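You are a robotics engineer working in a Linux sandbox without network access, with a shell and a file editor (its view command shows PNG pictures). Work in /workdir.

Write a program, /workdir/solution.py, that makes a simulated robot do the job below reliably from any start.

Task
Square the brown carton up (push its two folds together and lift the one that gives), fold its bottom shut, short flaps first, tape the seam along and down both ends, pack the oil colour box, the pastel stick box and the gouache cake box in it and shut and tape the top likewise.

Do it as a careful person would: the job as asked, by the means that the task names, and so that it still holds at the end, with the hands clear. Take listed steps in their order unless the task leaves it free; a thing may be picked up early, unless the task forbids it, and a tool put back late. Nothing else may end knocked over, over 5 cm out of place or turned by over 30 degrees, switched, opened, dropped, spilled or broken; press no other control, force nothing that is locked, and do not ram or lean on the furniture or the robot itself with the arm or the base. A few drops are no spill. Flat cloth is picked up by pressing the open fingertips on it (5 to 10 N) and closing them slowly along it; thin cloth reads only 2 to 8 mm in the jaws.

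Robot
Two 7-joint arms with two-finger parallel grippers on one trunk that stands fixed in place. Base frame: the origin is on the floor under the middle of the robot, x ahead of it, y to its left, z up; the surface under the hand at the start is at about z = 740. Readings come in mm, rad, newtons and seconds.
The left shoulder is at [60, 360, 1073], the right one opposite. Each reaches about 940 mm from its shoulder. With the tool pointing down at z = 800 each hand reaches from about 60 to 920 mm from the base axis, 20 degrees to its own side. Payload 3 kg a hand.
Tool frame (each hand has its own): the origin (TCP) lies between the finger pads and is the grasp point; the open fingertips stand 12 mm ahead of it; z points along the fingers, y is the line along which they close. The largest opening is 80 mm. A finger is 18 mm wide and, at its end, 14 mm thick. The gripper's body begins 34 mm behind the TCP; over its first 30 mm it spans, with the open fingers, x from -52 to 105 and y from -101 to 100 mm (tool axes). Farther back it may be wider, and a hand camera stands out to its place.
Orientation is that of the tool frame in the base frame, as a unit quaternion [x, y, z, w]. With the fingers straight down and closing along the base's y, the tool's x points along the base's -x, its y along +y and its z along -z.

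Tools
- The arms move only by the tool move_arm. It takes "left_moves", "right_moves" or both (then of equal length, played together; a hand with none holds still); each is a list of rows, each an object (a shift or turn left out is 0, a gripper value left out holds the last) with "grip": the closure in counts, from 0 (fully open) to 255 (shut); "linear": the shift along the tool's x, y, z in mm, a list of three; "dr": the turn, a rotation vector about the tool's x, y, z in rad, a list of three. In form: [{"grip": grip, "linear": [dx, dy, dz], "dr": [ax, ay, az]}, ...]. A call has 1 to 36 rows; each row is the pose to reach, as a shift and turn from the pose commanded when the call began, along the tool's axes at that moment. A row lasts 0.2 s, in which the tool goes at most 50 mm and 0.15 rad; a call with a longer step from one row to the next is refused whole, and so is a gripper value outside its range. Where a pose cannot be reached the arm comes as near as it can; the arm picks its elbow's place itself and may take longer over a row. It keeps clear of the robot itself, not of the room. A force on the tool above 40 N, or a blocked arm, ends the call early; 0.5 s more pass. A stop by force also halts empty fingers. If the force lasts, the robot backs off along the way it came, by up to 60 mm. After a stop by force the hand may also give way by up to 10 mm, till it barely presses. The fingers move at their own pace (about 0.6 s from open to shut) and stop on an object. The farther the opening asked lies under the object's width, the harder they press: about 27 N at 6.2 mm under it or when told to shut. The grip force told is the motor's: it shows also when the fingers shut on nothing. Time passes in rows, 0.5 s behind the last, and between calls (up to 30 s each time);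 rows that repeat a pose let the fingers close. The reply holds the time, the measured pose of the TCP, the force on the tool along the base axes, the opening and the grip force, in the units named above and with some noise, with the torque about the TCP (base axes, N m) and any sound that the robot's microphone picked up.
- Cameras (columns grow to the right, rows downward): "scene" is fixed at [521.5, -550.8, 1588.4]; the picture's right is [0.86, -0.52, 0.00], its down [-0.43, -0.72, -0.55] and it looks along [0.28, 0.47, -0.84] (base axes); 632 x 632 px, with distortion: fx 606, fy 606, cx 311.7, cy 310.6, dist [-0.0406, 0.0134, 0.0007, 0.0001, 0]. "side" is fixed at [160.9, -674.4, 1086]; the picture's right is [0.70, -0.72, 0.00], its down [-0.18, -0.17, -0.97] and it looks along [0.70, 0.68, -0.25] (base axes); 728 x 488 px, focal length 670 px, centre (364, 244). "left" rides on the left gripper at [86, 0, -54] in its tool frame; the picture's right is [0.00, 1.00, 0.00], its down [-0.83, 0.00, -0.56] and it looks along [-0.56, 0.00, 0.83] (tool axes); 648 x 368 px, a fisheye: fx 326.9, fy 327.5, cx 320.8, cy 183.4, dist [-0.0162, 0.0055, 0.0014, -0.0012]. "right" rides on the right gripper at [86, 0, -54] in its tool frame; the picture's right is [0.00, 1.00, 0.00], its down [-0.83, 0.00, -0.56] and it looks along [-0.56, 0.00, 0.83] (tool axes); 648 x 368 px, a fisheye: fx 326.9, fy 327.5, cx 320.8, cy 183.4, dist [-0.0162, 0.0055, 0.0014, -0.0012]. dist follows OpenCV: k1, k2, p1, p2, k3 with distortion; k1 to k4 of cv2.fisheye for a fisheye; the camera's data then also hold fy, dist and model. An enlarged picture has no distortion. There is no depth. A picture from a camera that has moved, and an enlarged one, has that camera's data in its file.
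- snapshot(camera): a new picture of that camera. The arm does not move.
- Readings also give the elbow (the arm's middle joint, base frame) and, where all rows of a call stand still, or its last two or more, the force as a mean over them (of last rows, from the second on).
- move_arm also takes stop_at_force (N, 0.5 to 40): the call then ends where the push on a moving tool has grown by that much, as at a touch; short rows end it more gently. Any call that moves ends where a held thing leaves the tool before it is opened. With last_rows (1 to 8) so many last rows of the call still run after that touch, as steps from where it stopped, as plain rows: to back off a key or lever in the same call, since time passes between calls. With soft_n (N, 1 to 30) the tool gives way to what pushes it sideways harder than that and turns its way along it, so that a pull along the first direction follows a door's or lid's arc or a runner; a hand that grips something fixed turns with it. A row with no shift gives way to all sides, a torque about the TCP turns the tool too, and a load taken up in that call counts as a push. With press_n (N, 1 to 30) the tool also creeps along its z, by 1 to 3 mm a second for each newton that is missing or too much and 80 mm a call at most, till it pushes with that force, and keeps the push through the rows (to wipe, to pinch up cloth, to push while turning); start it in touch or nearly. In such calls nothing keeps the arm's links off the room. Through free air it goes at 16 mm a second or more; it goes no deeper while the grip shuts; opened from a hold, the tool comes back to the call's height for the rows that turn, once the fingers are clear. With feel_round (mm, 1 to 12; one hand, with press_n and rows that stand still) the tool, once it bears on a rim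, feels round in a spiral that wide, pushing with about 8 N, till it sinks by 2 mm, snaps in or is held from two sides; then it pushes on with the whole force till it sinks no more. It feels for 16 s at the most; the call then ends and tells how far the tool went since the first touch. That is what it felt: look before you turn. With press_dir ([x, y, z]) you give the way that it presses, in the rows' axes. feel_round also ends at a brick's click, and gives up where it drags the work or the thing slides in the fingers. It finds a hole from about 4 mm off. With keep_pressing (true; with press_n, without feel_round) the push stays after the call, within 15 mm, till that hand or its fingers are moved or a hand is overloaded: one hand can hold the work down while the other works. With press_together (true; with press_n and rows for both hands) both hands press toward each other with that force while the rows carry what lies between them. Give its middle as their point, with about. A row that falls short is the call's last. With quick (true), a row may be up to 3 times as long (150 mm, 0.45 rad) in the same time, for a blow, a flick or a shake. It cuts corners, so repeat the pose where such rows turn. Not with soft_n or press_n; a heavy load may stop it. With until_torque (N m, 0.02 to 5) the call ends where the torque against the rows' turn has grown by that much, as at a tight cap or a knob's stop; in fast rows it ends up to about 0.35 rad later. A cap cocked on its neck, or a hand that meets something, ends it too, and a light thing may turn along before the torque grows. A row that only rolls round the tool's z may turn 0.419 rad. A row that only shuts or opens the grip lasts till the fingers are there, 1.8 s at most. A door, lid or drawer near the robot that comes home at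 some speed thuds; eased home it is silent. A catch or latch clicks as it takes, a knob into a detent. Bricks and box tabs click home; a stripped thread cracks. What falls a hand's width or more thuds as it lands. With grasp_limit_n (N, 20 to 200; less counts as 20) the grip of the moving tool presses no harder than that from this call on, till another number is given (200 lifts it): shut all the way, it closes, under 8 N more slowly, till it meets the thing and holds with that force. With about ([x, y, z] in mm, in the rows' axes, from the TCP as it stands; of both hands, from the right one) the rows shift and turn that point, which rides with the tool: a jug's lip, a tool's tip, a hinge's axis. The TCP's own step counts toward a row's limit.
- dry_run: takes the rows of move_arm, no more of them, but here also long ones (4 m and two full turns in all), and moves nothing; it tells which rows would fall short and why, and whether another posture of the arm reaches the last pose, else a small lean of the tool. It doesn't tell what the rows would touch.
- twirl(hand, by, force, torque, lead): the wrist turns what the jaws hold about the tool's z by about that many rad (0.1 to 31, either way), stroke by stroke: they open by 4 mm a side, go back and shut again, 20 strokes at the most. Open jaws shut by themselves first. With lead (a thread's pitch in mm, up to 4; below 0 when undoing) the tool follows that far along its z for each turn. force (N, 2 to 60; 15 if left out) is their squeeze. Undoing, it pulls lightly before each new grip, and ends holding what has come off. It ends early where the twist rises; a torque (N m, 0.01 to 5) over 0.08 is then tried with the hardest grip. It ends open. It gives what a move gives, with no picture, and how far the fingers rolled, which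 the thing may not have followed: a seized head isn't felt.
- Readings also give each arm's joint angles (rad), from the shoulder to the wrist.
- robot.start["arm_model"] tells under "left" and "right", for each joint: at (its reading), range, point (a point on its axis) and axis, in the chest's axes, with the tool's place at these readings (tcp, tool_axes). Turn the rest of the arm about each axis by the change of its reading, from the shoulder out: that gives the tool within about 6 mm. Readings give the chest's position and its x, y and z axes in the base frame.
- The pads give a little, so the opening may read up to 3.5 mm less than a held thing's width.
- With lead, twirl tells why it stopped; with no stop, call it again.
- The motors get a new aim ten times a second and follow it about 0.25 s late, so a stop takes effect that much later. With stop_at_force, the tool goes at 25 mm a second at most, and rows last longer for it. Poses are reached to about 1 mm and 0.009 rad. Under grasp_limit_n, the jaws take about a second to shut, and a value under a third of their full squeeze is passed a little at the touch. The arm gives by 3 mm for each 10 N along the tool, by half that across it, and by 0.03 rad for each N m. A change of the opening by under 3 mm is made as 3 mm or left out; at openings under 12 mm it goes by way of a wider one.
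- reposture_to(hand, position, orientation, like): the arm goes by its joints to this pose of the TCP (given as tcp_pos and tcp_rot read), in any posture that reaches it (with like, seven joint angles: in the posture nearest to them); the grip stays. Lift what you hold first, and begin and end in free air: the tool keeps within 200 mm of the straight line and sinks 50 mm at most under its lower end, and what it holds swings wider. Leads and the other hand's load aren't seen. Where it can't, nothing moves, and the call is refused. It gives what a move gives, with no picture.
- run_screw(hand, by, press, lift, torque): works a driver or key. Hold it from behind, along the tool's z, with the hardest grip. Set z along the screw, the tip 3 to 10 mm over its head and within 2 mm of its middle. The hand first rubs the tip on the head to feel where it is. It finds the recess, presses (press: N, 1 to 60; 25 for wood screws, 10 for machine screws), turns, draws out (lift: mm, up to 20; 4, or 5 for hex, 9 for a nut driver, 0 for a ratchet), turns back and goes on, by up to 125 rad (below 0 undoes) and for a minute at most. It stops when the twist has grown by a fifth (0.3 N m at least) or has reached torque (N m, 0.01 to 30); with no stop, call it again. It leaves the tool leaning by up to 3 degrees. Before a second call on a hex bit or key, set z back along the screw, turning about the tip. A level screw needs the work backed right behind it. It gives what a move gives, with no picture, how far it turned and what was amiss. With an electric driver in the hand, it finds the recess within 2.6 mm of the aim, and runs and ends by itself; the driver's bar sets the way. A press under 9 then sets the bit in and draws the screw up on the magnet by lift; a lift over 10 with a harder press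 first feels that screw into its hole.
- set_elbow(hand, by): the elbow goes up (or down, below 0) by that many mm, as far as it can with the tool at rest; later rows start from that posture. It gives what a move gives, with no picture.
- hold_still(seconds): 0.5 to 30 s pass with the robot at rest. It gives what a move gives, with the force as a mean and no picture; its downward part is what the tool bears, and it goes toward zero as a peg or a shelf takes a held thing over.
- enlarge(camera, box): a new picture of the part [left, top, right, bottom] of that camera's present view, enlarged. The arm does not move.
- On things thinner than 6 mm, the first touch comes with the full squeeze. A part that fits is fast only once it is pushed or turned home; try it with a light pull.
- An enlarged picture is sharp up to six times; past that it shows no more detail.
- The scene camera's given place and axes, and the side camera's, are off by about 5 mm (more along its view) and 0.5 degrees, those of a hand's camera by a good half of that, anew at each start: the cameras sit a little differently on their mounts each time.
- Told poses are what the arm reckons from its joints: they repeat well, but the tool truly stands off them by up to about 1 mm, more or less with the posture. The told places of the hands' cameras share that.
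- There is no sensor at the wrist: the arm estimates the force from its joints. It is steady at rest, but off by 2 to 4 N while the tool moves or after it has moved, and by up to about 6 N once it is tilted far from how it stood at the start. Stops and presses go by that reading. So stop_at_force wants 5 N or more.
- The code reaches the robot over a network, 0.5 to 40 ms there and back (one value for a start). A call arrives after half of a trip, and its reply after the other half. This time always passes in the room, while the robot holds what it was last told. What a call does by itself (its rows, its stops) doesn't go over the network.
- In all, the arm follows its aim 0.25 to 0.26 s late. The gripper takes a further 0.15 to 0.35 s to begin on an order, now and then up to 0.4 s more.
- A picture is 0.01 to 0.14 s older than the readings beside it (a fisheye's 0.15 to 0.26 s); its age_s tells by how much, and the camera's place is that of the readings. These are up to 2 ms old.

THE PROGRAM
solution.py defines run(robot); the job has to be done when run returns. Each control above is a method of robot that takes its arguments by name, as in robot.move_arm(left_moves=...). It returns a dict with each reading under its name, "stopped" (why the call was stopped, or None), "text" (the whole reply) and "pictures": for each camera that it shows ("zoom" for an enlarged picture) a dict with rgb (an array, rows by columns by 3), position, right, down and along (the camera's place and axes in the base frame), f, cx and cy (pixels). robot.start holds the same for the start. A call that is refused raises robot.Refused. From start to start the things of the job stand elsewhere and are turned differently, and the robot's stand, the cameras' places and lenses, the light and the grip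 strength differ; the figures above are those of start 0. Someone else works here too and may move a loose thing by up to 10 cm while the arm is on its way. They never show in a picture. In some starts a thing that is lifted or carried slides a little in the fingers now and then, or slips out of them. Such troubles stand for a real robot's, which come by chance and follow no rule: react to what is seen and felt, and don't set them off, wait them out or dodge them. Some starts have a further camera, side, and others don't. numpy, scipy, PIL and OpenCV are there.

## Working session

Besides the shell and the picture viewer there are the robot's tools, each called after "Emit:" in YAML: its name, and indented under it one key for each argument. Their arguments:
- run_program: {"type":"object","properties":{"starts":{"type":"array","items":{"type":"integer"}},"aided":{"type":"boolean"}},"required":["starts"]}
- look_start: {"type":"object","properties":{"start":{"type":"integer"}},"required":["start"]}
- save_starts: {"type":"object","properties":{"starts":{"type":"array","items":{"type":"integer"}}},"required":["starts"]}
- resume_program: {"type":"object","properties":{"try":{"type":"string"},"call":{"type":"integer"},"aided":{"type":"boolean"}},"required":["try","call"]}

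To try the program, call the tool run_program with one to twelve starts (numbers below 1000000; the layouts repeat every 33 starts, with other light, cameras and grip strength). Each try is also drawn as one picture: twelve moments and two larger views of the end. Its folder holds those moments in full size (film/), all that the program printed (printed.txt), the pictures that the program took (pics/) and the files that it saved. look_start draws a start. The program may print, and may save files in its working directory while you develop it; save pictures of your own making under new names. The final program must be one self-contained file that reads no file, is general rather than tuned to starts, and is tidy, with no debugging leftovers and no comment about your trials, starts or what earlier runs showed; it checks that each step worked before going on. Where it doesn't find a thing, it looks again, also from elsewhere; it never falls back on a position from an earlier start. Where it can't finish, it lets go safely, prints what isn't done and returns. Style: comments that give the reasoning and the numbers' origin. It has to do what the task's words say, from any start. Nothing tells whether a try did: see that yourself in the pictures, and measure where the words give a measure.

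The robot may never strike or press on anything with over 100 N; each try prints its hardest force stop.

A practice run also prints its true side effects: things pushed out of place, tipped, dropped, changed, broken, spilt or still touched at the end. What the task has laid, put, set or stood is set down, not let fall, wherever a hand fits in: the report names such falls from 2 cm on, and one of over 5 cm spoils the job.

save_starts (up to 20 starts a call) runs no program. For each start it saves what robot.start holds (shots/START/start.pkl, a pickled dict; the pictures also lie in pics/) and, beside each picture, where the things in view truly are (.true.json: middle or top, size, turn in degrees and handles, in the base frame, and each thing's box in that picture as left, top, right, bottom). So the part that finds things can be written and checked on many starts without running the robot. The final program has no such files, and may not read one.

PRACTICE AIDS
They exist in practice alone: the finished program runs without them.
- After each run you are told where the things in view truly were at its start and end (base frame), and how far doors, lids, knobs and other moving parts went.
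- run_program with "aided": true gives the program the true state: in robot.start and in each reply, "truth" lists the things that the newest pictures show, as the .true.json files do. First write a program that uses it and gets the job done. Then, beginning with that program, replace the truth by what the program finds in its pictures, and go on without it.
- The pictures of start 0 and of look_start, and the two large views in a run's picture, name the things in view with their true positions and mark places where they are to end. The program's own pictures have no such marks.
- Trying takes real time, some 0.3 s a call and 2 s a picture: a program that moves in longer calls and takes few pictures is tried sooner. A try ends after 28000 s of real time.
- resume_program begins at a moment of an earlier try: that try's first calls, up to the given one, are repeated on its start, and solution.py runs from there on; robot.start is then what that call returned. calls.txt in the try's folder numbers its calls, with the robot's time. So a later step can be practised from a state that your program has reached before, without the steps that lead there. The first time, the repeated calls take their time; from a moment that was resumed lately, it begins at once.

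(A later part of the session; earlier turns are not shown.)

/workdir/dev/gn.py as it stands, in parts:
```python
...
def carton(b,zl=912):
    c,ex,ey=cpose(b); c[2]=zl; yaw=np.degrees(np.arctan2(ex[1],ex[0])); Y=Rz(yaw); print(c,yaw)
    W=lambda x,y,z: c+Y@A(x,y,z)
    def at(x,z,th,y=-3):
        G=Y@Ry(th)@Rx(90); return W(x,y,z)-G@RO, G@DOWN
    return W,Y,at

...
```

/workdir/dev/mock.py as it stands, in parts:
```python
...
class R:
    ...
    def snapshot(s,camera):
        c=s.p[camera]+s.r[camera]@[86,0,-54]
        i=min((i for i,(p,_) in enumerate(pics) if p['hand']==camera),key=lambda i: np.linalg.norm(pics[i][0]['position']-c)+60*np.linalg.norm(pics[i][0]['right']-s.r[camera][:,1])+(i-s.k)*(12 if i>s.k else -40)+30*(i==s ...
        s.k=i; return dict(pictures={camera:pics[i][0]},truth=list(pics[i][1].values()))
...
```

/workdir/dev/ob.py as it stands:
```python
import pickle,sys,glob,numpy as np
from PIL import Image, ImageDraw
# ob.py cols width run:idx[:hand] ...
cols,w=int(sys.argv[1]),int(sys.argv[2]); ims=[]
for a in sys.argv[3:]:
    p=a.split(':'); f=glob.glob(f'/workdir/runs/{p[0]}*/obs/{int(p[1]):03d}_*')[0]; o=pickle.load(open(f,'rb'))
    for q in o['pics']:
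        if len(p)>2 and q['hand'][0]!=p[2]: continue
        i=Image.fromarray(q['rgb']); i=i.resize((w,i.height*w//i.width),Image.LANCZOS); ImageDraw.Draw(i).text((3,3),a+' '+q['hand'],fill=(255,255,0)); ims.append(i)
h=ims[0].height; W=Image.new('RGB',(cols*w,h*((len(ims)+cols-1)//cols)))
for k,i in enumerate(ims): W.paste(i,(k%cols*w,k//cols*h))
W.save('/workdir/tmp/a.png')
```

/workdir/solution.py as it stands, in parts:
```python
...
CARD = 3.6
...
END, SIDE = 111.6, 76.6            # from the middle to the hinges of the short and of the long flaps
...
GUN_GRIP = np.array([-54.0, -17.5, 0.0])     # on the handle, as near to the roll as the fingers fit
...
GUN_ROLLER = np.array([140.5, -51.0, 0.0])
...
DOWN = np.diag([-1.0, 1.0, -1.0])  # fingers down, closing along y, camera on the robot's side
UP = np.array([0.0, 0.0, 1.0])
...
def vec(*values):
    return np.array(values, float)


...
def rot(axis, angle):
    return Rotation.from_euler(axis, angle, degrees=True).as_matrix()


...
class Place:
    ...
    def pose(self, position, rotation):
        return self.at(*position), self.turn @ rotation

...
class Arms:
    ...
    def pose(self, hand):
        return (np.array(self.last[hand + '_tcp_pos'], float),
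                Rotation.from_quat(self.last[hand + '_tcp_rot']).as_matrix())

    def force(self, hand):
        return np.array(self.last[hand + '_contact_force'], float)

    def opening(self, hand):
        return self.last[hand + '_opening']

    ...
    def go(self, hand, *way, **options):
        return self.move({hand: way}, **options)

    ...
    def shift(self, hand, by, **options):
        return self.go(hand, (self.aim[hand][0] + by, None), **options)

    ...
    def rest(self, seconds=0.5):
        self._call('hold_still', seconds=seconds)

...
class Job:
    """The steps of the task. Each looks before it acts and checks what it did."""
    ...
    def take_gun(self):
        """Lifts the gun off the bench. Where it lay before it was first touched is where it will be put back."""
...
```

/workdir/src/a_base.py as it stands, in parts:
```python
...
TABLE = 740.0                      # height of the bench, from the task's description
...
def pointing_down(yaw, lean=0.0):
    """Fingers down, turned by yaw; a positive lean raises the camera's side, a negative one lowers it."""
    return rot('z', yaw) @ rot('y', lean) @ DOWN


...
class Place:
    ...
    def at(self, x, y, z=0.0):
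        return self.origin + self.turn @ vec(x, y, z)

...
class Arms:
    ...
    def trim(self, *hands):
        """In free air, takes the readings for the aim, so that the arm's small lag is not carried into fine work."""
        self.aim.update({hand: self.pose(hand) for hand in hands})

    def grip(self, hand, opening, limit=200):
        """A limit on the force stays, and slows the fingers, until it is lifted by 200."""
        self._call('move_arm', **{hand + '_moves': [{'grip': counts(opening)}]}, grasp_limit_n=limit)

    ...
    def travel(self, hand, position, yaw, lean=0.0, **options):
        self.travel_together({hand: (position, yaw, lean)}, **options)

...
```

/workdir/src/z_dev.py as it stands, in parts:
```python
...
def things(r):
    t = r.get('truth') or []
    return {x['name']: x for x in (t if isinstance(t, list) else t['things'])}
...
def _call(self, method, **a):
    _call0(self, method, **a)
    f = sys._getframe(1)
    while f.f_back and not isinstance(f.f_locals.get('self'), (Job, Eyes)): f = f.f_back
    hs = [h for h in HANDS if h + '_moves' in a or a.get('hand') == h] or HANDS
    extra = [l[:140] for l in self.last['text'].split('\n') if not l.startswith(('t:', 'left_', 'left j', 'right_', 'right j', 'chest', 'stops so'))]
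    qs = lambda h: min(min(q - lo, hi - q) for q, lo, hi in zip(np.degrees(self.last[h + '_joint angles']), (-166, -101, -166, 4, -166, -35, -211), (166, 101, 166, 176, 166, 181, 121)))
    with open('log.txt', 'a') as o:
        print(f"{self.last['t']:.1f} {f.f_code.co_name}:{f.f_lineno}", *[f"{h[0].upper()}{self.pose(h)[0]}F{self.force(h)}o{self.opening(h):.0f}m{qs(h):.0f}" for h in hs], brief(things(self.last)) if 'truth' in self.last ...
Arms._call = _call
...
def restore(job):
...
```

```bash
cd /workdir && dev/lg 066:100 ' (tape|bear_on|take_gun|return_gun|lose_gun):' 40 200
```

```text
311.9 take_gun:1260 R[605.3 -591.6 769.2]F[-0.1 0.6 0.2]o60m60 C[637 -4 864] y173.0 t90 phi87 b 90 90 90 90 t 0 nan 5 -2
313.5 take_gun:1261 R[604.8 -591.3 769.2]F[0.2 1.1 -0.1]o22m60 C[637 -4 864] y173.0 t90 phi87 b 90 90 90 90 t 0 nan 5 -2
314.6 take_gun:1265 R[604.4 -591.5 807.8]F[1.2 0.6 -4.4]o22m58 C[637 -4 864] y173.0 t90 phi87 b 90 90 90 90 t 0 nan 5 -2
315.7 tape:1343 R[604.3 -591.2 878.8]F[0.7 -1.2 -4.9]o22m58 C[637 -4 864] y173.0 t90 phi87 b 90 90 90 90 t 0 nan 5 -2
321.4 tape:1344 R[785.6 -104.4 1129.4]F[3.8 -0.2 -9.8]o22m64 C[637 -4 864] y173.0 t90 phi87 b 90 90 90 90 t 0 nan 5 -2
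322.8 tape:1349 R[781. -103.5 1052.]F[2.2 -0.1 -7.6]o22m58 C[637 -4 864] y173.0 t90 phi87 b 90 90 90 90 t 0 nan 5 -2
324.5 tape:1351 R[753. -100.3 1053.9]F[7.6 2.3 -9.4]o23m63 C[636 -4 864] y174.0 t90 phi87 b 90 90 90 90 t 0 nan 5 -2
325.4 tape:1351 R[747.3 -99.5 1053.9]F[7.3 -0.4 -8.1]o23m64 C[636 -4 864] y174.0 t90 phi87 b 90 90 90 90 t 0 nan 5 -2
326.3 tape:1351 R[742. -99.2 1054.2]F[8. 1.3 -8.7]o24m65 C[636 -4 864] y174.0 t90 phi87 b 90 90 90 90 t 0 nan 5 -2
327.2 tape:1351 R[737.1 -98.6 1054.4]F[8.3 1.7 -8.4]o24m65 C[636 -4 864] y174.0 t90 phi88 b 90 90 90 90 t 0 nan 6 -2
331.2 tape:1352 R[725. -97.3 1128.2]F[3.8 1.2 -10.2]o22m71 C[636 -4 864] y174.0 t90 phi88 b 90 90 90 90 t 0 nan 5 -2
332.1 tape:1354 R[726. -96.8 1119.7]F[1. 0.5 -8.9]o22m72 C[636 -3 864] y174.0 t90 phi87 b 90 90 90 90 t 0 nan 5 -2
332.8 tape:1354 R[726.8 -96.9 1116.8]F[2. 1.1 -8.6]o22m72 C[636 -3 864] y174.0 t90 phi87 b 90 90 90 90 t 0 nan 5 -2
333.6 tape:1354 R[726.6 -97.2 1116.1]F[2.1 0.4 -3.1]o22m72 C[636 -3 864] y174.0 t90 phi87 b 90 90 90 90 t 0 nan 5 -2
334.3 tape:1354 R[726.5 -97.4 1116.]F[2. 0.4 -1.1]o22m72 C[636 -3 864] y174.0 t90 phi87 b 90 90 90 90 t 0 nan 5 -2
338.2 tape:1355 R[597.9 -79.8 1113.5]F[4.4 0.3 -4.4]o22m50 C[636 -3 864] y174.0 t90 phi87 b 90 90 90 90 t 0 nan 5 -2
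338.9 tape:1357 L[523.1 -66.1 953.4]F[-0.3 0. 3.]o2m37 C[636 -5 864] y172.0 t90 phi87 b 89 89 71 71 t 0 nan 2 -1
342.6 tape:1358 L[632.2 -22.1 939.4]F[1.2 0.3 -2.1]o2m44 C[598 -82 864] y-177.0 t90 phi88 b 89 89 53 53 t 0 0 nan 0
343.8 tape:1360 L[633. -22. 924.2]F[0.2 1.5 -2.2]o2m43 C[598 -82 864] y-177.0 t90 phi88 b 89 89 53 53 t 0 0 nan 0
347.1 tape:1362 R[372. -50.6 1032.5]F[2.7 2. -9.4]o22m12 C[598 -82 864] y-177.0 t90 phi88 b 89 89 53 53 t 0 0 nan 0 [-13 -18 38 164 121 83 -23]
348.8 tape:1364 L[668.7 -92.1 942.3]F[-0.3 1.3 -0.5]o80m49 C[604 -87 864] y-179.0 t90 phi88 b 89 89 53 54 t nan 0 1 0
350.1 tape:1365 L[669.5 -93.8 927.7]F[-2.5 0.6 14.3]o79m49 C[604 -84 864] y-179.0 t90 phi87 b 89 90 53 82 t nan 0 1 2
352.9 tape:1366 R[342.8 -46.5 1021.2]F[2.6 1.9 -8.5]o22m7 C[604 -84 864] y-179.0 t90 phi87 b 89 90 53 82 t nan 0 1 2 [-11 -21 40 168 125 84 -24]
354.4 tape:1367 R[363.5 -49.3 1026.4]F[1.5 1.1 -9.4]o22m10 C[604 -84 864] y-179.0 t90 phi87 b 89 90 53 82 t nan 0 1 2 [-13 -18 39 165 122 84 -24]
355.3 tape:1367 R[370.1 -50. 1026.8]F[0.6 -0.2 -9.4]o22m11 C[604 -84 864] y-179.0 t90 phi87 b 89 90 53 82 t nan 0 1 2 [-14 -17 39 164 121 83 -24]
356.2 tape:1367 R[375.6 -51.3 1026.9]F[2. 1.8 -8.1]o22m12 C[604 -84 864] y-179.0 t90 phi87 b 89 90 53 82 t nan 0 1 2 [-14 -16 38 163 120 83 -24]
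357.1 tape:1367 R[382.5 -52.2 1026.4]F[2.2 2.2 -7.7]o22m13 C[604 -84 864] y-179.0 t90 phi87 b 89 90 53 82 t nan 0 1 2 [-15 -14 38 162 119 83 -25]
359.5 tape:1368 R[388.9 -53.1 974.1]F[4.6 2.1 -8.6]o22m17 C[604 -84 864] y-179.0 t90 phi87 b 89 90 53 82 t nan 0 1 2
360.8 tape:1371 R[409.3 -55.4 992.3]F[1.2 2.4 -9.2]o22m19 C[604 -84 864] y-179.0 t90 phi87 b 89 90 53 82 t nan 0 1 2
361.7 tape:1371 R[419. -56.8 998.3]F[1.7 0.7 -8.9]o22m20 C[604 -84 864] y-179.0 t90 phi87 b 89 90 53 82 t nan 0 1 2
362.6 tape:1371 R[429.2 -58.4 1003.9]F[2.4 0.1 -8.1]o22m22 C[604 -84 864] y-179.0 t90 phi87 b 89 90 53 82 t nan 0 1 2
363.6 tape:1371 R[440.4 -59.9 1009.2]F[2.5 2.1 -6.8]o22m23 C[604 -84 864] y-179.0 t90 phi87 b 89 90 53 82 t nan 0 1 2
364.5 tape:1371 R[451.5 -61. 1013.5]F[3.5 3.5 -6.4]o22m25 C[604 -84 864] y-179.0 t90 phi87 b 89 90 53 82 t nan 0 1 2
366.2 tape:1374 R[371.1 -50.7 983.3]F[3.9 2.6 -9.4]o22m13 C[604 -84 864] y-179.0 t90 phi87 b 89 90 53 82 t nan 0 1 2 [-15 -5 38 162 119 81 -27]
368.1 tape:1375 L[648.4 110.5 1046.5]F[0. 0.2 -1.]o80m74 C[604 -85 864] y-179.0 t90 phi87 b 89 89 53 53 t 0 nan 1 2
369.6 tape:1376 R[395.5 -54.2 1100.4]F[3.2 -0.1 -8.5]o22m15 C[604 -85 864] y-179.0 t90 phi87 b 89 89 53 53 t 0 0 nan 2 [-13 -27 34 161 119 83 5]
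379.1 return_gun:1288 R[605.5 -591.1 799.6]F[1.2 1. -1.8]o22m59 C[633 -219 864] y-170.0 t90 phi87 b 89 89 53 53 t 0 0 0 nan
381.1 return_gun:1289 R[605.5 -590.9 774.3]F[1.4 0.7 -1.6]o22m60 C[633 -219 864] y-170.0 t90 phi87 b 89 89 53 nan t 0 0 0 1 stopped in row 6 (right hand): the force on the tool changed by as much as w
383.0 return_gun:1291 R[605.6 -590.9 774.5]F[1.5 0.2 0.5]o60m60 C[633 -219 864] y-170.0 t90 phi87 b 89 89 53 nan t 0 0 0 1
384.4 return_gun:1292 R[606.5 -591.7 924.7]F[2. 0.8 -0.1]o60m59 C[633 -219 864] y-170.0 t90 phi87 b 89 89 53 53 t 0 0 0 nan
```

```bash
cd /workdir && for s in 100 113 104; do echo == $s; dev/lg 066:$s ' (tape|bear_on):' 70 400 | sed -E 's/ C\[[^]]*\] y[-0-9.]* t90 phi[0-9]*//; s/ t (0|nan|[0-9-]+) [^ ]+ [^ ]+ [^ ]+//' | cut -c1-130 | head -34; done; grep -m3 -i "grasp_force\|grip" runs/066_start100/calls.txt | head
```

```text
== 100
315.7 tape:1343 R[604.3 -591.2 878.8]F[0.7 -1.2 -4.9]o22m58 b 90 90 90 90
321.4 tape:1344 R[785.6 -104.4 1129.4]F[3.8 -0.2 -9.8]o22m64 b 90 90 90 90
322.8 tape:1349 R[781. -103.5 1052.]F[2.2 -0.1 -7.6]o22m58 b 90 90 90 90
324.5 tape:1351 R[753. -100.3 1053.9]F[7.6 2.3 -9.4]o23m63 b 90 90 90 90
325.4 tape:1351 R[747.3 -99.5 1053.9]F[7.3 -0.4 -8.1]o23m64 b 90 90 90 90
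326.3 tape:1351 R[742. -99.2 1054.2]F[8. 1.3 -8.7]o24m65 b 90 90 90 90
327.2 tape:1351 R[737.1 -98.6 1054.4]F[8.3 1.7 -8.4]o24m65 b 90 90 90 90
331.2 tape:1352 R[725. -97.3 1128.2]F[3.8 1.2 -10.2]o22m71 b 90 90 90 90
332.1 tape:1354 R[726. -96.8 1119.7]F[1. 0.5 -8.9]o22m72 b 90 90 90 90
332.8 tape:1354 R[726.8 -96.9 1116.8]F[2. 1.1 -8.6]o22m72 b 90 90 90 90
333.6 tape:1354 R[726.6 -97.2 1116.1]F[2.1 0.4 -3.1]o22m72 b 90 90 90 90
334.3 tape:1354 R[726.5 -97.4 1116.]F[2. 0.4 -1.1]o22m72 b 90 90 90 90
338.2 tape:1355 R[597.9 -79.8 1113.5]F[4.4 0.3 -4.4]o22m50 b 90 90 90 90
338.9 tape:1357 L[523.1 -66.1 953.4]F[-0.3 0. 3.]o2m37 b 89 89 71 71
342.6 tape:1358 L[632.2 -22.1 939.4]F[1.2 0.3 -2.1]o2m44 b 89 89 53 53
343.8 tape:1360 L[633. -22. 924.2]F[0.2 1.5 -2.2]o2m43 b 89 89 53 53
347.1 tape:1362 R[372. -50.6 1032.5]F[2.7 2. -9.4]o22m12 b 89 89 53 53 [-13 -18 38 164 121 83 -23]
348.8 tape:1364 L[668.7 -92.1 942.3]F[-0.3 1.3 -0.5]o80m49 b 89 89 53 54
350.1 tape:1365 L[669.5 -93.8 927.7]F[-2.5 0.6 14.3]o79m49 b 89 90 53 82
352.9 tape:1366 R[342.8 -46.5 1021.2]F[2.6 1.9 -8.5]o22m7 b 89 90 53 82 [-11 -21 40 168 125 84 -24]
354.4 tape:1367 R[363.5 -49.3 1026.4]F[1.5 1.1 -9.4]o22m10 b 89 90 53 82 [-13 -18 39 165 122 84 -24]
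355.3 tape:1367 R[370.1 -50. 1026.8]F[0.6 -0.2 -9.4]o22m11 b 89 90 53 82 [-14 -17 39 164 121 83 -24]
356.2 tape:1367 R[375.6 -51.3 1026.9]F[2. 1.8 -8.1]o22m12 b 89 90 53 82 [-14 -16 38 163 120 83 -24]
357.1 tape:1367 R[382.5 -52.2 1026.4]F[2.2 2.2 -7.7]o22m13 b 89 90 53 82 [-15 -14 38 162 119 83 -25]
359.5 tape:1368 R[388.9 -53.1 974.1]F[4.6 2.1 -8.6]o22m17 b 89 90 53 82
360.8 tape:1371 R[409.3 -55.4 992.3]F[1.2 2.4 -9.2]o22m19 b 89 90 53 82
361.7 tape:1371 R[419. -56.8 998.3]F[1.7 0.7 -8.9]o22m20 b 89 90 53 82
362.6 tape:1371 R[429.2 -58.4 1003.9]F[2.4 0.1 -8.1]o22m22 b 89 90 53 82
363.6 tape:1371 R[440.4 -59.9 1009.2]F[2.5 2.1 -6.8]o22m23 b 89 90 53 82
364.5 tape:1371 R[451.5 -61. 1013.5]F[3.5 3.5 -6.4]o22m25 b 89 90 53 82
366.2 tape:1374 R[371.1 -50.7 983.3]F[3.9 2.6 -9.4]o22m13 b 89 90 53 82 [-15 -5 38 162 119 81 -27]
368.1 tape:1375 L[648.4 110.5 1046.5]F[0. 0.2 -1.]o80m74 b 89 89 53 53
369.6 tape:1376 R[395.5 -54.2 1100.4]F[3.2 -0.1 -8.5]o22m15 b 89 89 53 53 [-13 -27 34 161 119 83 5]
== 113
368.6 tape:1343 R[704.9 -641.4 879.5]F[0.1 -0.2 -2.8]o22m61 b 90 90 90 90
374.3 tape:1344 R[839.3 -98.1 1130.2]F[2. -1.6 -0.9]o22m50 b 90 90 90 90
375.6 tape:1349 R[834.4 -96.1 1053.1]F[3.1 -1.4 0.5]o22m46 b 90 90 90 90
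377.4 tape:1351 R[807.5 -93.5 1055.3]F[5.8 -0.3 -1.]o22m52 b 90 90 90 90
378.3 tape:1351 R[799.1 -92.5 1054.9]F[7.7 1.1 -0.9]o23m53 b 90 90 90 90
379.2 tape:1351 R[792.4 -91.1 1054.6]F[6.7 -0.3 -0.4]o24m54 b 90 90 90 90
380.1 tape:1351 R[785.1 -90.8 1054.5]F[6.1 -0.1 -1.1]o24m56 b 90 90 90 90
384.1 tape:1352 R[770.1 -88. 1129.8]F[3.7 -0.5 -0.5]o22m64 b 90 90 90 90
385.0 tape:1354 R[770.2 -88.2 1121.1]F[1.9 -0.7 0.4]o22m63 b 90 90 90 90
385.7 tape:1354 R[771. -88.5 1118.4]F[0.7 -0.2 0.3]o22m63 b 90 90 90 90
386.4 tape:1354 R[770.5 -88.2 1116.2]F[1.1 0.7 0.]o22m63 b 90 90 90 90
387.2 tape:1354 R[771.3 -88.8 1115.5]F[1.3 -0.7 6.1]o22m62 b 90 90 90 90
391.1 tape:1355 R[642.1 -72. 1112.8]F[2.6 -0.2 5.4]o22m59 b 90 90 90 90
391.8 tape:1357 L[574.7 -64.3 953.3]F[-0.6 -2.1 2.4]o1m45 b 89 89 71 71
395.5 tape:1358 L[690. -14.1 937.5]F[-1.6 1.9 0.4]o1m41 b 87 87 52 52
397.4 tape:1360 L[688.2 -14.6 923.5]F[-0.7 2.3 1.1]o2m40 b 87 87 52 52
400.9 tape:1362 R[420.3 -43.4 1025.5]F[2.8 0.1 -0.2]o22m20 b 87 87 52 52
402.6 tape:1364 L[725.3 -85.7 941.9]F[-2.1 -0.1 2.2]o80m39 b 88 88 52 59
403.9 tape:1365 L[725.4 -87. 928.2]F[-2.4 -0.7 15.9]o80m38 b 89 89 52 83
406.6 tape:1366 R[391.5 -39.3 1013.5]F[2. 0.3 0.1]o22m16 b 89 89 52 85
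408.1 tape:1367 R[412.5 -41.7 1019.2]F[1.8 0.3 -1.1]o22m19 b 89 89 52 86
409.1 tape:1367 R[418. -42.8 1019.]F[1.3 -0.6 -0.2]o22m20 b 89 89 52 86
410.0 tape:1367 R[423.4 -42.6 1019.1]F[1.5 -1. 0.]o22m21 b 89 89 52 86
410.9 tape:1367 R[429.7 -44.3 1019.7]F[1.3 0.4 -0.3]o22m22 b 89 89 52 86
413.3 tape:1368 R[428.6 -41. 970.2]F[-19. 2.6 14.7]o24m25 b 89 89 52 85
414.6 tape:1371 R[446.2 -42.4 990.4]F[-20.4 2.1 20.1]o24m27 b 89 89 52 84
415.5 tape:1371 R[457.9 -44.4 998.9]F[-16.2 2.6 19.7]o23m28 b 89 89 52 83
416.4 tape:1371 R[468.9 -45.7 1006.]F[-15.3 2.1 23.]o23m30 b 89 89 52 83
417.4 tape:1371 R[480.5 -47.1 1012.4]F[-15. 0.6 25.6]o22m31 b 89 89 52 83
418.3 tape:1371 R[490.6 -49. 1017.8]F[-13.4 0.8 25.7]o22m33 b 89 89 52 83
420.0 tape:1374 R[416.9 -42.2 977.1]F[2.8 0.3 -0.4]o22m22 b 89 89 52 83
421.7 tape:1375 L[704.1 117.7 1044.8]F[-1.4 -1. 1.4]o80m68 b 88 88 52 52
423.2 tape:1376 R[439.6 -45.6 1096.1]F[2.4 -0.4 0.2]o22m23 b 88 88 52 52
== 104
310.6 tape:1343 R[607.5 -490.2 878.4]F[1.3 0.8 -5.5]o22m51 b 90 90 90 90
316.3 tape:1344 R[774.7 -98.5 1127.7]F[0.6 -1.1 -3.2]o22m66 b 90 90 90 90
317.6 tape:1349 R[769.5 -97.4 1051.]F[0.4 0.7 -1.2]o22m60 b 90 90 90 90
319.4 tape:1351 R[743.2 -95.6 1052.3]F[8.7 0.1 -2.3]o22m65 b 90 90 90 90
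323.3 tape:1352 R[736.2 -93.9 1126.]F[1.8 0.3 -3.6]o22m70 b 90 90 90 90 heard: rip, rip
324.2 tape:1354 R[736.5 -93.5 1119.3]F[0.5 1. -0.1]o22m71 b 90 90 90 90
325.0 tape:1354 R[736.4 -93.5 1119.3]F[0.6 0.6 4.9]o22m71 b 90 90 90 90 heard: rip
325.7 tape:1354 R[736.3 -93.5 1119.3]F[0.7 0.5 6.9]o22m71 b 90 90 90 90
329.6 tape:1355 R[607.9 -79.5 1119.3]F[4.2 0.4 9.]o22m53 b 90 90 90 90 heard: rip, rip, rip
331.1 tape:1357 L[517.3 -66.9 954.]F[-0.3 1.4 -2.1]o1m36 b 90 90 90 90
334.9 tape:1358 L[621.4 -20.7 939.]F[1.1 0.9 -1.]o1m43 b 90 90 90 90
336.0 tape:1360 L[620.9 -22. 928.6]F[-2.5 2. 7.]o1m43 b 90 90 90 90
339.7 tape:1362 R[369.9 -53.5 1054.5]F[2.5 -1.3 7.6]o22m11 b 90 90 90 90 heard: rip, rip [-6 -21 30 164 119 82 -22]
341.4 tape:1364 L[659.3 -90.9 941.2]F[-0.5 2.1 -0.7]o80m50 b 90 90 90 90
342.8 tape:1365 L[658.6 -92.5 926.4]F[-2.1 2. 10.4]o80m49 b 90 90 90 90
345.5 tape:1366 R[340.8 -50.9 1038.9]F[0.4 0.8 -1.9]o22m7 b 90 90 90 90 [-3 -23 30 169 122 82 -22]
347.0 tape:1367 R[359.5 -52.7 1044.8]F[-6.4 1.1 -2.4]o22m10 b 90 90 90 90 heard: rip [-5 -21 29 166 120 82 -20]
347.8 tape:1367 R[362. -52.8 1044.4]F[-7.7 1.2 -1.7]o22m10 b 90 90 90 90 [-5 -20 29 165 119 82 -20]
350.1 tape:1368 R[362.1 -53.2 992.2]F[-4.3 2.1 -1.5]o22m12 b 90 90 90 90 heard: rip [-7 -7 30 164 118 82 -31]
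351.4 tape:1371 R[385.5 -55.3 1011.8]F[-4.6 -0.8 -3.3]o22m15 b 90 90 90 90 [-7 -9 29 161 116 81 -19]
352.3 tape:1371 R[396.4 -56.5 1019.]F[-6.7 0.2 -1.5]o22m16 b 90 90 90 90 heard: snap
353.6 tape:1374 R[348.2 -52.2 1003.3]F[1.7 -0.1 -2.9]o22m9 b 90 90 90 90 [-7 -13 32 167 121 83 -22]
355.5 tape:1375 L[635.2 111.6 1045.3]F[-1.7 1. -2.]o80m71 b 90 90 90 90
357.1 tape:1376 R[376.6 -54.7 1121.6]F[0.7 0.2 -4.2]o22m13 b 90 90 90 90 [-4 -32 27 162 116 80 9]
```

```bash
cd /workdir; dev/lg 066:119 '.' 32 200 | cut -c1-200 | grep -v "^ *File\|^ *\^" | tail -22; python3 dev/ob.py 2 640 066_start100:19 066_start113:26; cat dev/kin.py | head -50
```

```text
345.7 overview:728 R[560.2 -259.7 1139.7]F[-0.4 -0.7 0.2]o80m58 C[633 -4 864] y174.0 t90 phi87 b 90 90 88 89 t 0 0 4 0
346.8 shoot:719 L[531.1 -66.6 930.8]F[-0.5 0.4 6.5]o2m35 R[560.2 -259.8 1140.1]F[-0.7 -0.9 -0.5]o80m58 C[633 -4 864] y174.0 t90 phi87 b 90 90 88 89 t 0 0 4 0
349.1 overview:728 R[509.8 -409.7 1219.6]F[0.2 0.3 -1.6]o80m58 C[633 -5 864] y174.0 t90 phi87 b 90 90 88 89 t 0 0 4 0
350.2 shoot:719 L[531.1 -66.6 930.8]F[-0.6 0.7 6.7]o2m35 R[509.7 -409.8 1219.8]F[0.3 0. -0.9]o80m58 C[633 -5 864] y174.0 t90 phi87 b 90 90 88 89 t 0 0 4 0
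353.2 overview:728 R[679.8 -260. 1120.4]F[-1.2 -0.6 -1.3]o80m82 C[634 -5 864] y174.0 t90 phi87 b 90 90 88 89 t 0 0 4 0
354.2 shoot:719 L[531.1 -66.6 930.8]F[-0.7 0.4 6.5]o2m35 R[679.7 -260.2 1119.9]F[-1. -0.8 -0.6]o80m81 C[634 -5 864] y174.0 t90 phi87 b 90 90 88 89 t 0 0 4 0
355.0 overview:731 R[679.7 -260.2 1119.9]F[-1.1 -0.8 -0.6]o80m81 C[634 -5 864] y174.0 t90 phi87 b 90 90 88 89 t 0 0 4 0
356.7 overview:731 R[499.9 -379.9 1099.2]F[-1. 0. 0.2]o80m40 C[633 -5 864] y174.0 t90 phi87 b 90 90 88 89 t 0 0 4 0
 # 20 gun[8] failed ERR 
 # Traceback (most recent call last):
 f(); keep(job, n)
 ~^^
 self.lose_gun()
 ~~~~~~~~~~~~~^^
 self.gun = self.eyes.gun(self.gun)
 ~~~~~~~~~~~~~^^^^^^^^^^
 out = f0(self, *a); return out
 return self.search('tape gun', 'right', lambda views, anywhere: find_gun(
 ~~~~~~~~~~~^^^^^^^^^^^^^^^^^^^^^^^^^^^^^^^^^^^^^^^^^^^^^^^^^^^^^^^
 views, *(self.BENCH if anywhere else (guess.origin, (320, 320)))))
 raise Trouble(f'the {what} is not to be seen')
<run_path>.Trouble: the tape gun is not to be seen
class Kin:
    def __init__(s, start, h):
        m=start['arm_model'][h]
        C=np.array(start['chest axes'],float).T; c=np.array(start['chest position'],float)
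        s.at=np.array(m['at']); s.lo,s.hi=np.array(m['range']).T
        s.pt=np.array(m['point'])@C.T+c; s.ax=np.array([unit(a) for a in m['axis']])@C.T
        s.p0=C@np.array(m['tcp'])+c
        s.R0=Rot.from_matrix(C@np.array(m['tool_axes']).T).as_matrix()
    def fk(s,q):
        Rs=Rot.from_rotvec(s.ax*(np.asarray(q)-s.at)[:,None]).as_matrix()
        R=np.eye(3); t=np.zeros(3); P=np.zeros((7,3)); W=np.zeros((7,3))
        for i in range(7):
            P[i]=R@s.pt[i]+t; W[i]=R@s.ax[i]
            R=R@Rs[i]; t=P[i]-R@s.pt[i]
        return R@s.p0+t, R@s.R0, P, W
    def ik(s,p,R,q0,it=60,margin=0.03):
        q=np.array(q0,float)
        for k in range(it):
            pp,RR,P,W=s.fk(q)
            e=np.r_[(p-pp)/300, Rot.from_matrix(R@RR.T).as_rotvec()]
            if np.linalg.norm(e)<1e-3: return q,0.
            J=np.vstack([np.cross(W,pp-P).T/300,W.T])
            n=np.linalg.norm(e)
            if n>0.4: e=e*0.4/n
            free=np.ones(7)
            for _ in range(3):
                Jf=J*free
                dq=Jf.T@np.linalg.solve(Jf@Jf.T+1e-3*np.eye(6),e)
                bad=((q+dq>s.hi-margin)&(dq>0))|((q+dq<s.lo+margin)&(dq<0))
                if not bad.any(): break
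                free[bad]=0
            q=np.clip(q+dq,s.lo+margin,s.hi-margin)
        return q,n*300
```

View /workdir/tmp/a.png

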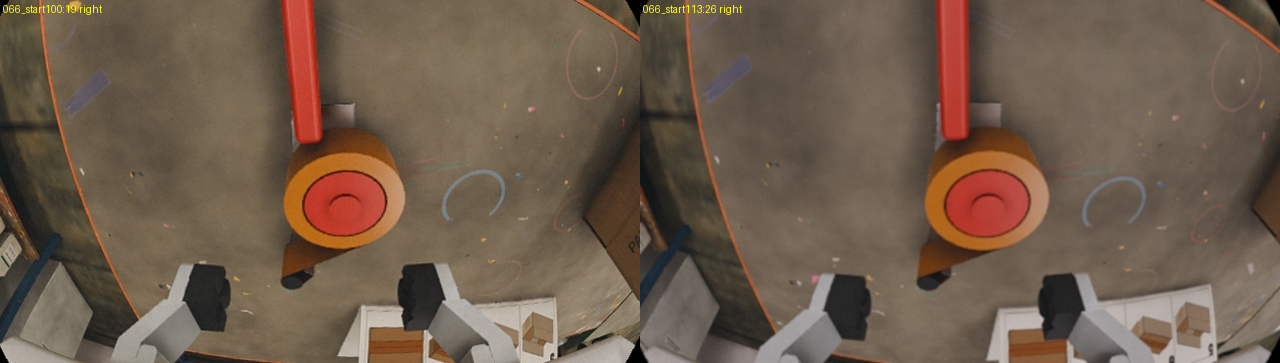

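```bash
cd /workdir && dev/lg 066:119 '(take_gun|tape|lose_gun)' 14 330 | sed -E 's/ C\[[^]]*\] y[-0-9.]* t90 phi[0-9]*//' | grep -v "File\|self\."; python3 dev/ob.py 4 400 066_start119:20; ls runs/066_start119/film
```

```text
305.4 take_gun:1252 R[606.5 -639.8 959.]F[0.2 0.2 -1.1]o60m65 b 90 90 90 90 t 0 nan 5 -1
309.0 take_gun:1258 R[609.6 -641. 814.7]F[0.1 0.4 -0.4]o60m64 b 90 90 90 90 t 0 nan 5 -1
311.4 take_gun:1260 R[607.7 -640.9 768.2]F[0.2 0.1 -0.7]o60m62 b 90 90 90 90 t 0 nan 5 -1
312.9 take_gun:1261 R[607.4 -640.3 768.2]F[-0.6 0.3 -0.2]o22m62 b 90 90 90 90 t 0 nan 5 -1
314.2 take_gun:1265 R[607.8 -640.4 808.9]F[0. -1. -5.1]o22m64 b 90 90 90 90 t 0 nan 5 -1
316.1 tape:1343 R[608.2 -640.5 879.4]F[0.8 0.4 -0.1]o0m63 b 90 90 88 88 t 0 nan 5 -1 heard: thud stopped in row 3 (right hand): the held thing left the tool; the commanded pose is now the measured one
317.2 lose_gun:1273 R[607.9 -640.9 1000.]F[0.2 0.2 -1.1]o0m67 b 90 90 88 89 t 0 nan 5 -1
319.6 lose_gun:1273 R[500. -380.1 1099.4]F[-0.2 0.1 -0.3]o80m41 b 90 90 88 89 t 0 0 5 -1
<run_path>.Trouble: the tape gun is not to be seen
00_0s.png
01_27s.png
02_47s.png
03_70s.png
04_88s.png
05_113s.png
06_136s.png
07_168s.png
08_198s.png
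09_249s.png
10_294s.png
11_357s.png
```

View /workdir/tmp/a.png

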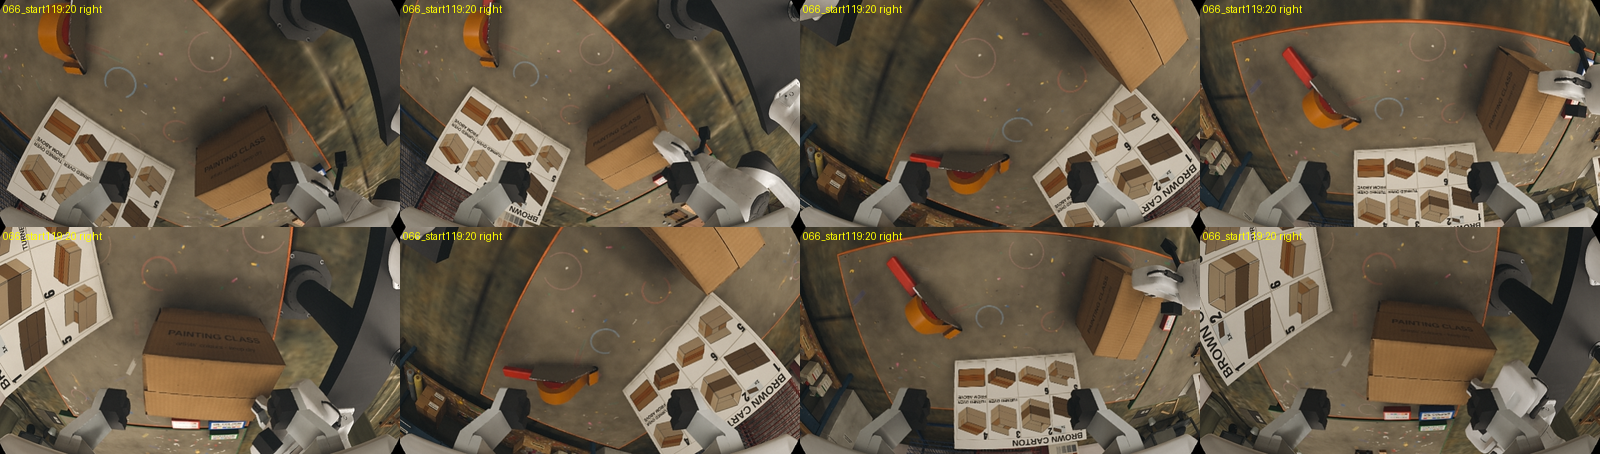

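View /workdir/runs/066_start119/film.png

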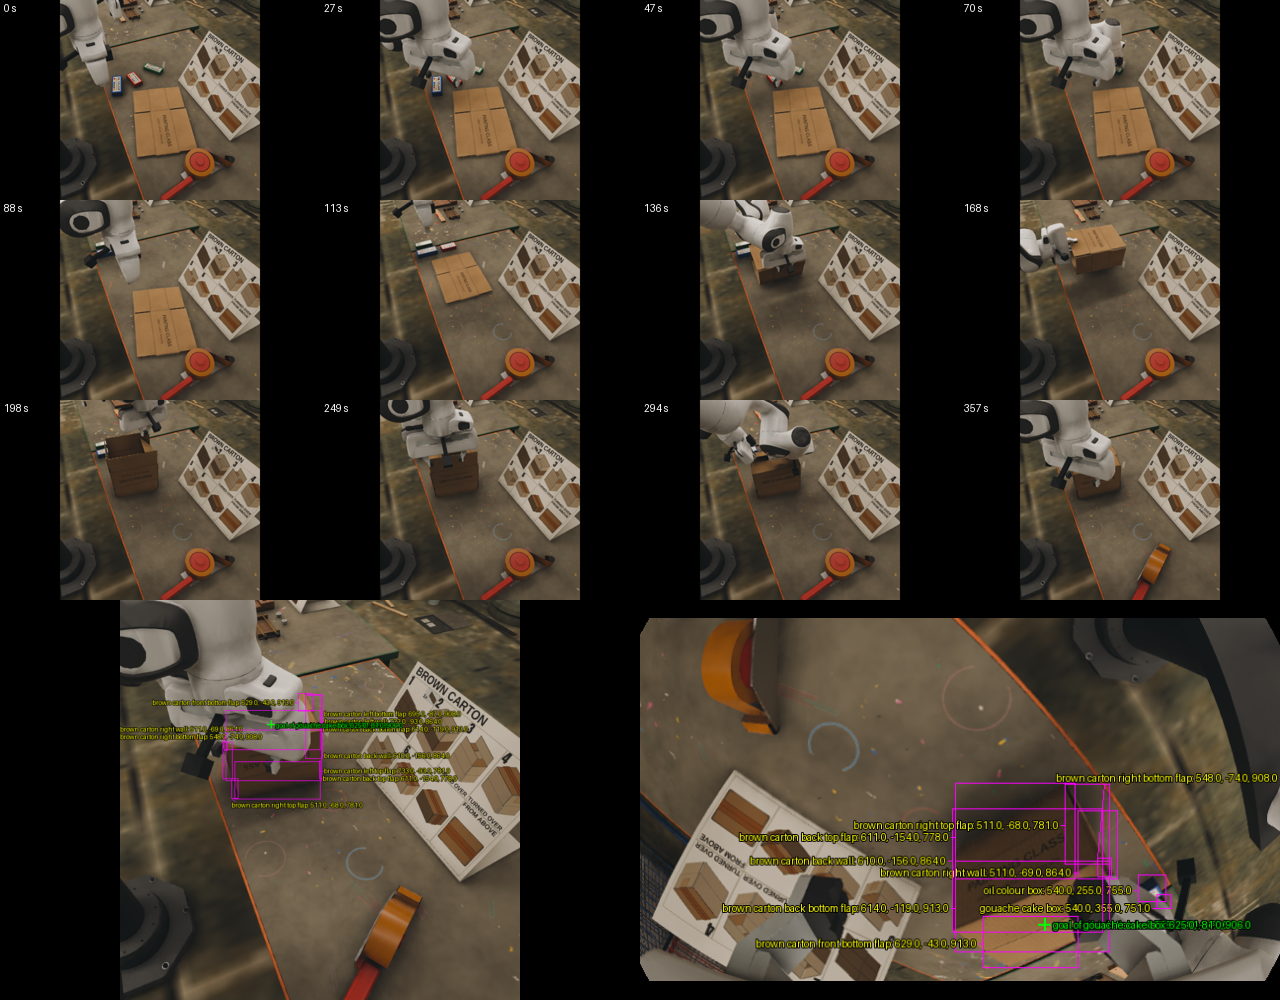

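```bash
cd /workdir && sed -i 's/o{self.opening(h):.0f}m{qs(h):.0f}/o{self.opening(h):.1f}g{self.last[h + "_grasp_force"]:.0f}m{qs(h):.0f}/' src/z_dev.py && cat > dev/callat <<'EOF'
#!/bin/bash
# callat run[:start] stage : last call of a stage
cd /workdir; r=${1%%:*}; s=; [[ $1 == *:* ]] && s=start${1##*:}; d=$(ls -d runs/${r}_${s}* | tail -1); t=$(grep "== $2 at" $d/log.txt | sed 's/.*t=//'); echo $d t=$t; grep -B1 -A1 -F " $t" $d/calls.txt | cut -c1-100
EOF
dev/callat 066:100 longs; cat > dev/x1.py <<'EOF'

def run(robot):
    job = Job(robot); arms = job.arms; restore(job); carton = job.carton
    wall, top = END + CARD / 2, CARD / 2; lever = GUN_ROLLER - GUN_GRIP
    def gun_at(x, z, pitch, y=-3.0, extra=0):
        turn = rot('y', pitch) @ rot('x', 90)
        return carton.pose(vec(x, y, z) - turn @ lever, rot('y', extra) @ turn @ DOWN)
    def say(*a):
        arms.rest(); h = arms.heard; arms.heard = ''
        print(*a, 'F', arms.force('right') - F0, 'M', np.round(10 * (vec(*arms.last['right_moment']) - M0), 1), 'o', arms.opening('right'), h)
    job.take_gun(); print('grip', arms.last['right_grasp_force'])
    arms.shift('right', 70 * UP, step=25)
    arms.go('right', gun_at(160, 60, 30, -250), gun_at(150, 40, 85, -100), gun_at(145, 30, 85), step=35, turn=7)
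    arms.go('right', gun_at(105, 30, 80), step=15); arms.go('right', gun_at(105, 20, 80), step=5); arms.rest()
    F0 = arms.force('right'); M0 = vec(*arms.last['right_moment'])
    for x, d in ((105, -2), (105, 0), (85, 0), (85, 0.7), (65, 0.7), (65, 1.4), (45, 1.4), (45, 2.1), (25, 2.1), (25, 2.8), (5, 2.8), (5, 3.5), (-15, 3.5)):
        arms.go('right', gun_at(x, top + 12 - d, 80), step=5); say(x, d)
EOF
dev/m "" dev/x1.py; grep -n "kept\|def restore" solution.py | head -3
```

```text
runs/066_start100 t=302.7
179 301.7 s move_arm
180 302.7 s hold_still
181 302.7 s snapshot
182 305.9 s move_arm
1514:def restore(job):
```

Emit:
resume_program:
  try: "066_start100"
  call: 181
  aided: true

```text
start 100: the program ran to its end; ended at 352 s after 38 calls; force stops 0; side effects: cp carton back bottom is still touched; cp carton front bottom is still touched; cp gun is still touched; picture: runs/067_start100/film.png
truly, at the start (base frame, mm): brown carton middle [646.0, -214.0, 742.0], turned -109.0 degrees; oil colour box middle [681.0, 11.0, 755.0], turned 5.0 degrees; brown carton inside top [606.0, -200.0, 818.0], turned -109.0 degrees; pastel stick box middle [616.0, 128.0, 753.0], turned 62.0 degrees; gouache cake box middle [829.0, 65.0, 751.0], turned -12.0 degrees; brown carton back bottom flap middle [515.0, -327.0, 751.0], turned to 0.0 degrees (shut 90.0, open 0.0); brown carton right bottom flap middle [507.0, -362.0, 744.0], turned to -0.0 degrees (shut 90.0, open 0.0); brown carton back wall middle [596.0, -356.0, 751.0], turned to 178.0 degrees (shut 90.0, open 0.0); brown carton right wall middle [585.0, -389.0, 744.0], turned to 2.0 degrees (shut 90.0, open 0.0); brown carton front bottom flap middle [564.0, -186.0, 742.0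], turned to 0.0 degrees (shut 90.0, open 0.0); brown carton left bottom flap middle [579.0, -154.0, 748.0], turned to 0.0 degrees (shut 90.0, open 0.0); brown carton back top flap middle [678.0, -384.0, 751.0], turned to 0.0 degrees (shut 90.0, open 0.0); brown carton left wall middle [657.0, -181.0, 748.0], turned to 2.0 degrees (shut 90.0, open 0.0); brown carton right top flap middle [663.0, -416.0, 744.0], turned to -0.0 degrees (shut 90.0, open 0.0); brown carton front top flap middle [727.0, -242.0, 742.0], turned to 0.0 degrees (shut 90.0, open 0.0); brown carton left top flap middle [735.0, -208.0, 748.0], turned to 0.0 degrees (shut 90.0, open 0.0)
truly, at the end (base frame, mm): brown carton middle [637.0, -4.0, 864.0], turned 173.0 degrees; oil colour box middle [676.0, 254.0, 755.0], turned 0.0 degrees; brown carton inside top [629.0, -80.0, 906.0], turned 173.0 degrees; pastel stick box middle [536.0, 255.0, 753.0], turned 0.0 degrees; gouache cake box middle [537.0, 405.0, 751.0], turned 0.0 degrees; brown carton right bottom flap middle [552.0, -73.0, 908.0], turned to 90.0 degrees (shut 90.0, open 0.0); brown carton right wall middle [514.0, -67.0, 864.0], turned to 87.4 degrees (shut 90.0, open 0.0); red tape gun middle [639.0, -63.0, 1075.0], turned 62.0 degrees; brown carton back bottom flap middle [618.0, -118.0, 912.0], turned to 90.2 degrees (shut 90.0, open 0.0); brown carton front bottom flap middle [633.0, -42.0, 912.0], turned to 90.3 degrees (shut 90.0, open 0.0); brown carton back wall middle [613.0, -156.0, 864.0], turned to 92.6 degrees (shut 90.0, open 0.0); brown carton right top flap middle [514.0, -67.0, 781.0], turned to 0.1 degrees (shut 90.0, open 0.0); brown carton left bottom flap middle [699.0, -87.0, 908.0], turned to 90.0 degrees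 (shut 90.0, open 0.0); brown carton back top flap middle [614.0, -152.0, 778.0], turned to 5.0 degrees (shut 90.0, open 0.0); brown carton front top flap middle [637.0, -3.0, 778.0], turned to -1.5 degrees (shut 90.0, open 0.0); brown carton left wall middle [736.0, -93.0, 864.0], turned to 87.4 degrees (shut 90.0, open 0.0)
truly, parts that move: brown carton back bottom flap turns from 90 (shut) to 0 (open) degrees: 0 at the start, -1.9 to 90.3 on the way, 90.2 at the end; brown carton right bottom flap turns from 90 (shut) to 0 (open) degrees: -0 at the start, -0 to 119.6 on the way, 90 at the end; brown carton back wall turns from 90 (shut) to 0 (open) degrees: 178 at the start, 47 to 178 on the way, 92.6 at the end; brown carton right wall turns from 90 (shut) to 0 (open) degrees: 2 at the start, 2 to 133 on the way, 87.4 at the end; brown carton front bottom flap turns from 90 (shut) to 0 (open) degrees: 0 at the start, -6.4 to 90.3 on the way, 90.3 at the end; brown carton left bottom flap turns from 90 (shut) to 0 (open) degrees: 0 at the start, 0 to 120.4 on the way, 90 at the end; brown carton back top flap turns from 90 (shut) to 0 (open) degrees: 0 at the start, -0.1 to 5.1 on the way, 5 at the end; brown carton left wall turns from 90 (shut) to 0 (open) degrees: 2 at the start, 2 to 133 on the way, 87.4 at the end
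restored longs mismatch 0.6
grip 22.0
105 -2 F [-0.8 -1.7  1.4] M [-3.5 -0.1  1.1] o 22.0 
105 0 F [ 0.1 -1.3  1.5] M [-3.3  0.1  0. ] o 22.0 
85 0 F [ 2.1 -0.1 -0.1] M [-0.6 -0.9  1.3] o 22.0 
85 0.7 F [1.7 0.3 0.3] M [-1.  -0.1  1.2] o 22.0 
65 0.7 F [ 1.  -0.1  0.3] M [0.6 0.7 0.4] o 22.0 
65 1.4 F [ 1.2 -0.1 -0.1] M [ 0.9 -0.2  1.7] o 22.0 
45 1.4 F [1.7 0.1 1.1] M [-0.7  0.1  1.1] o 22.0 
45 2.1 F [ 1.8 -0.1  1. ] M [-0.3 -0.5  1.3] o 22.0 
25 2.1 F [ 0.7 -0.2 -0.3] M [ 1.1 -0.9  0.2] o 22.0 
25 2.8 F [0.5 0.  0.7] M [-0.6 -1.1  0.1] o 22.0 
5 2.8 F [ 2.2 -0.6  1. ] M [-1.5  0.5  0.8] o 22.0 
5 3.5 F [ 2.2 -0.9  1.3] M [-1.6  0.6  1.1] o 22.0 
-15 3.5 F [ 1.  -0.3 -1.2] M [0.7 0.  0. ] o 22.0
```

```bash
cd /workdir; cat > dev/x1.py <<'EOF'

def run(robot):
    job = Job(robot); arms = job.arms; restore(job); carton = job.carton
    wall, top = END + CARD / 2, CARD / 2; lever = GUN_ROLLER - GUN_GRIP
    def gun_at(x, z, pitch, y=-3.0, extra=0):
        turn = rot('y', pitch) @ rot('x', 90)
        return carton.pose(vec(x, y, z) - turn @ lever, rot('y', extra) @ turn @ DOWN)
    def say(*a):
        arms.rest(); h = arms.heard; arms.heard = ''
        print(*a, 'F', arms.force('right') - F0, 'o', arms.opening('right'), h)
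    def see(tag):
        r = robot.snapshot(camera='right'); g = things(r).get('red tape gun'); p, R = arms.pose('right')
        if tag == 'held': print(g)
        if g: print(tag, 'gun in tool', (vec(*g['centre']) - p) @ R, g.get('yaw'), g.get('tilt'), 'M', arms.last['right_moment'])
    arms.travel('right', job.gun.at(*GUN_GRIP) + 190 * UP, job.gun.yaw, opening=60)
    gun = job.eyes.gun(job.gun); grasp = gun.at(*GUN_GRIP)
    arms.travel('right', grasp + 45 * UP, gun.yaw); arms.trim('right')
    arms.go('right', (grasp, pointing_down(gun.yaw)), step=10); arms.grip('right', 0); arms.rest(); see('held')
    arms.go('right', (grasp + 25 * UP, None), step=25); see('25'); arms.rest(); see('25b')
    arms.go('right', (grasp + 90 * UP, None), step=35); see('90'); arms.rest(1); see('90b'); robot.snapshot(camera='scene')
    arms.go('right', (grasp + 10 * UP, None), step=15); arms.go('right', (grasp, None), step=3); arms.grip('right', 60)
    arms.go('right', (grasp + 190 * UP, None))
    gun = job.eyes.gun(job.gun); grasp = gun.at(*GUN_GRIP)
    arms.travel('right', grasp + 45 * UP, gun.yaw); arms.trim('right')
    arms.go('right', (grasp, pointing_down(gun.yaw)), step=10); arms.grip('right', 0); arms.rest(); see('held2')
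    nose0 = gun.at(*GUN_ROLLER); nose1 = vec(job.edge + 280, -400, 0)
    def raised(k):
        turn = rot('z', gun.yaw) @ rot('y', 26 * k) @ rot('x', 72 * k)
        rim = GUN_ROLLER + vec(0, 0, -29)
        nose = (nose0 + (nose1 - nose0) * k) * vec(1, 1, 0) + (TABLE + 9 * np.hypot(*turn[2, :2])) * UP
        return nose + turn @ (GUN_GRIP - rim), turn @ DOWN
    for ks in ((.1, .2, .3), (.4, .5, .6), (.7, .8, .9, 1)):
        arms.go('right', *map(raised, ks), step=20); arms.rest(); see(ks[-1])
    robot.snapshot(camera='scene')
    arms.go('right', gun_at(120, 30, 50, -250), gun_at(150, 40, 85, -100), gun_at(145, 30, 85), step=35, turn=7)
    arms.go('right', gun_at(105, 30, 80), step=15); arms.go('right', gun_at(105, 20, 80), step=5); arms.rest(); see('there')
    F0 = arms.force('right')
    for x, d in ((105, -2), (105, 0), (85, 0), (85, 0.7), (65, 0.7), (65, 1.4), (45, 1.4), (45, 2.1), (25, 2.1), (25, 2.8), (5, 2.8), (5, 3.5), (-15, 3.5)):
        arms.go('right', gun_at(x, top + 12 - d, 80), step=5); say(x, d)
    see('end'); robot.snapshot(camera='left')
EOF
dev/m "" dev/x1.py
```

```text
(no output)
```

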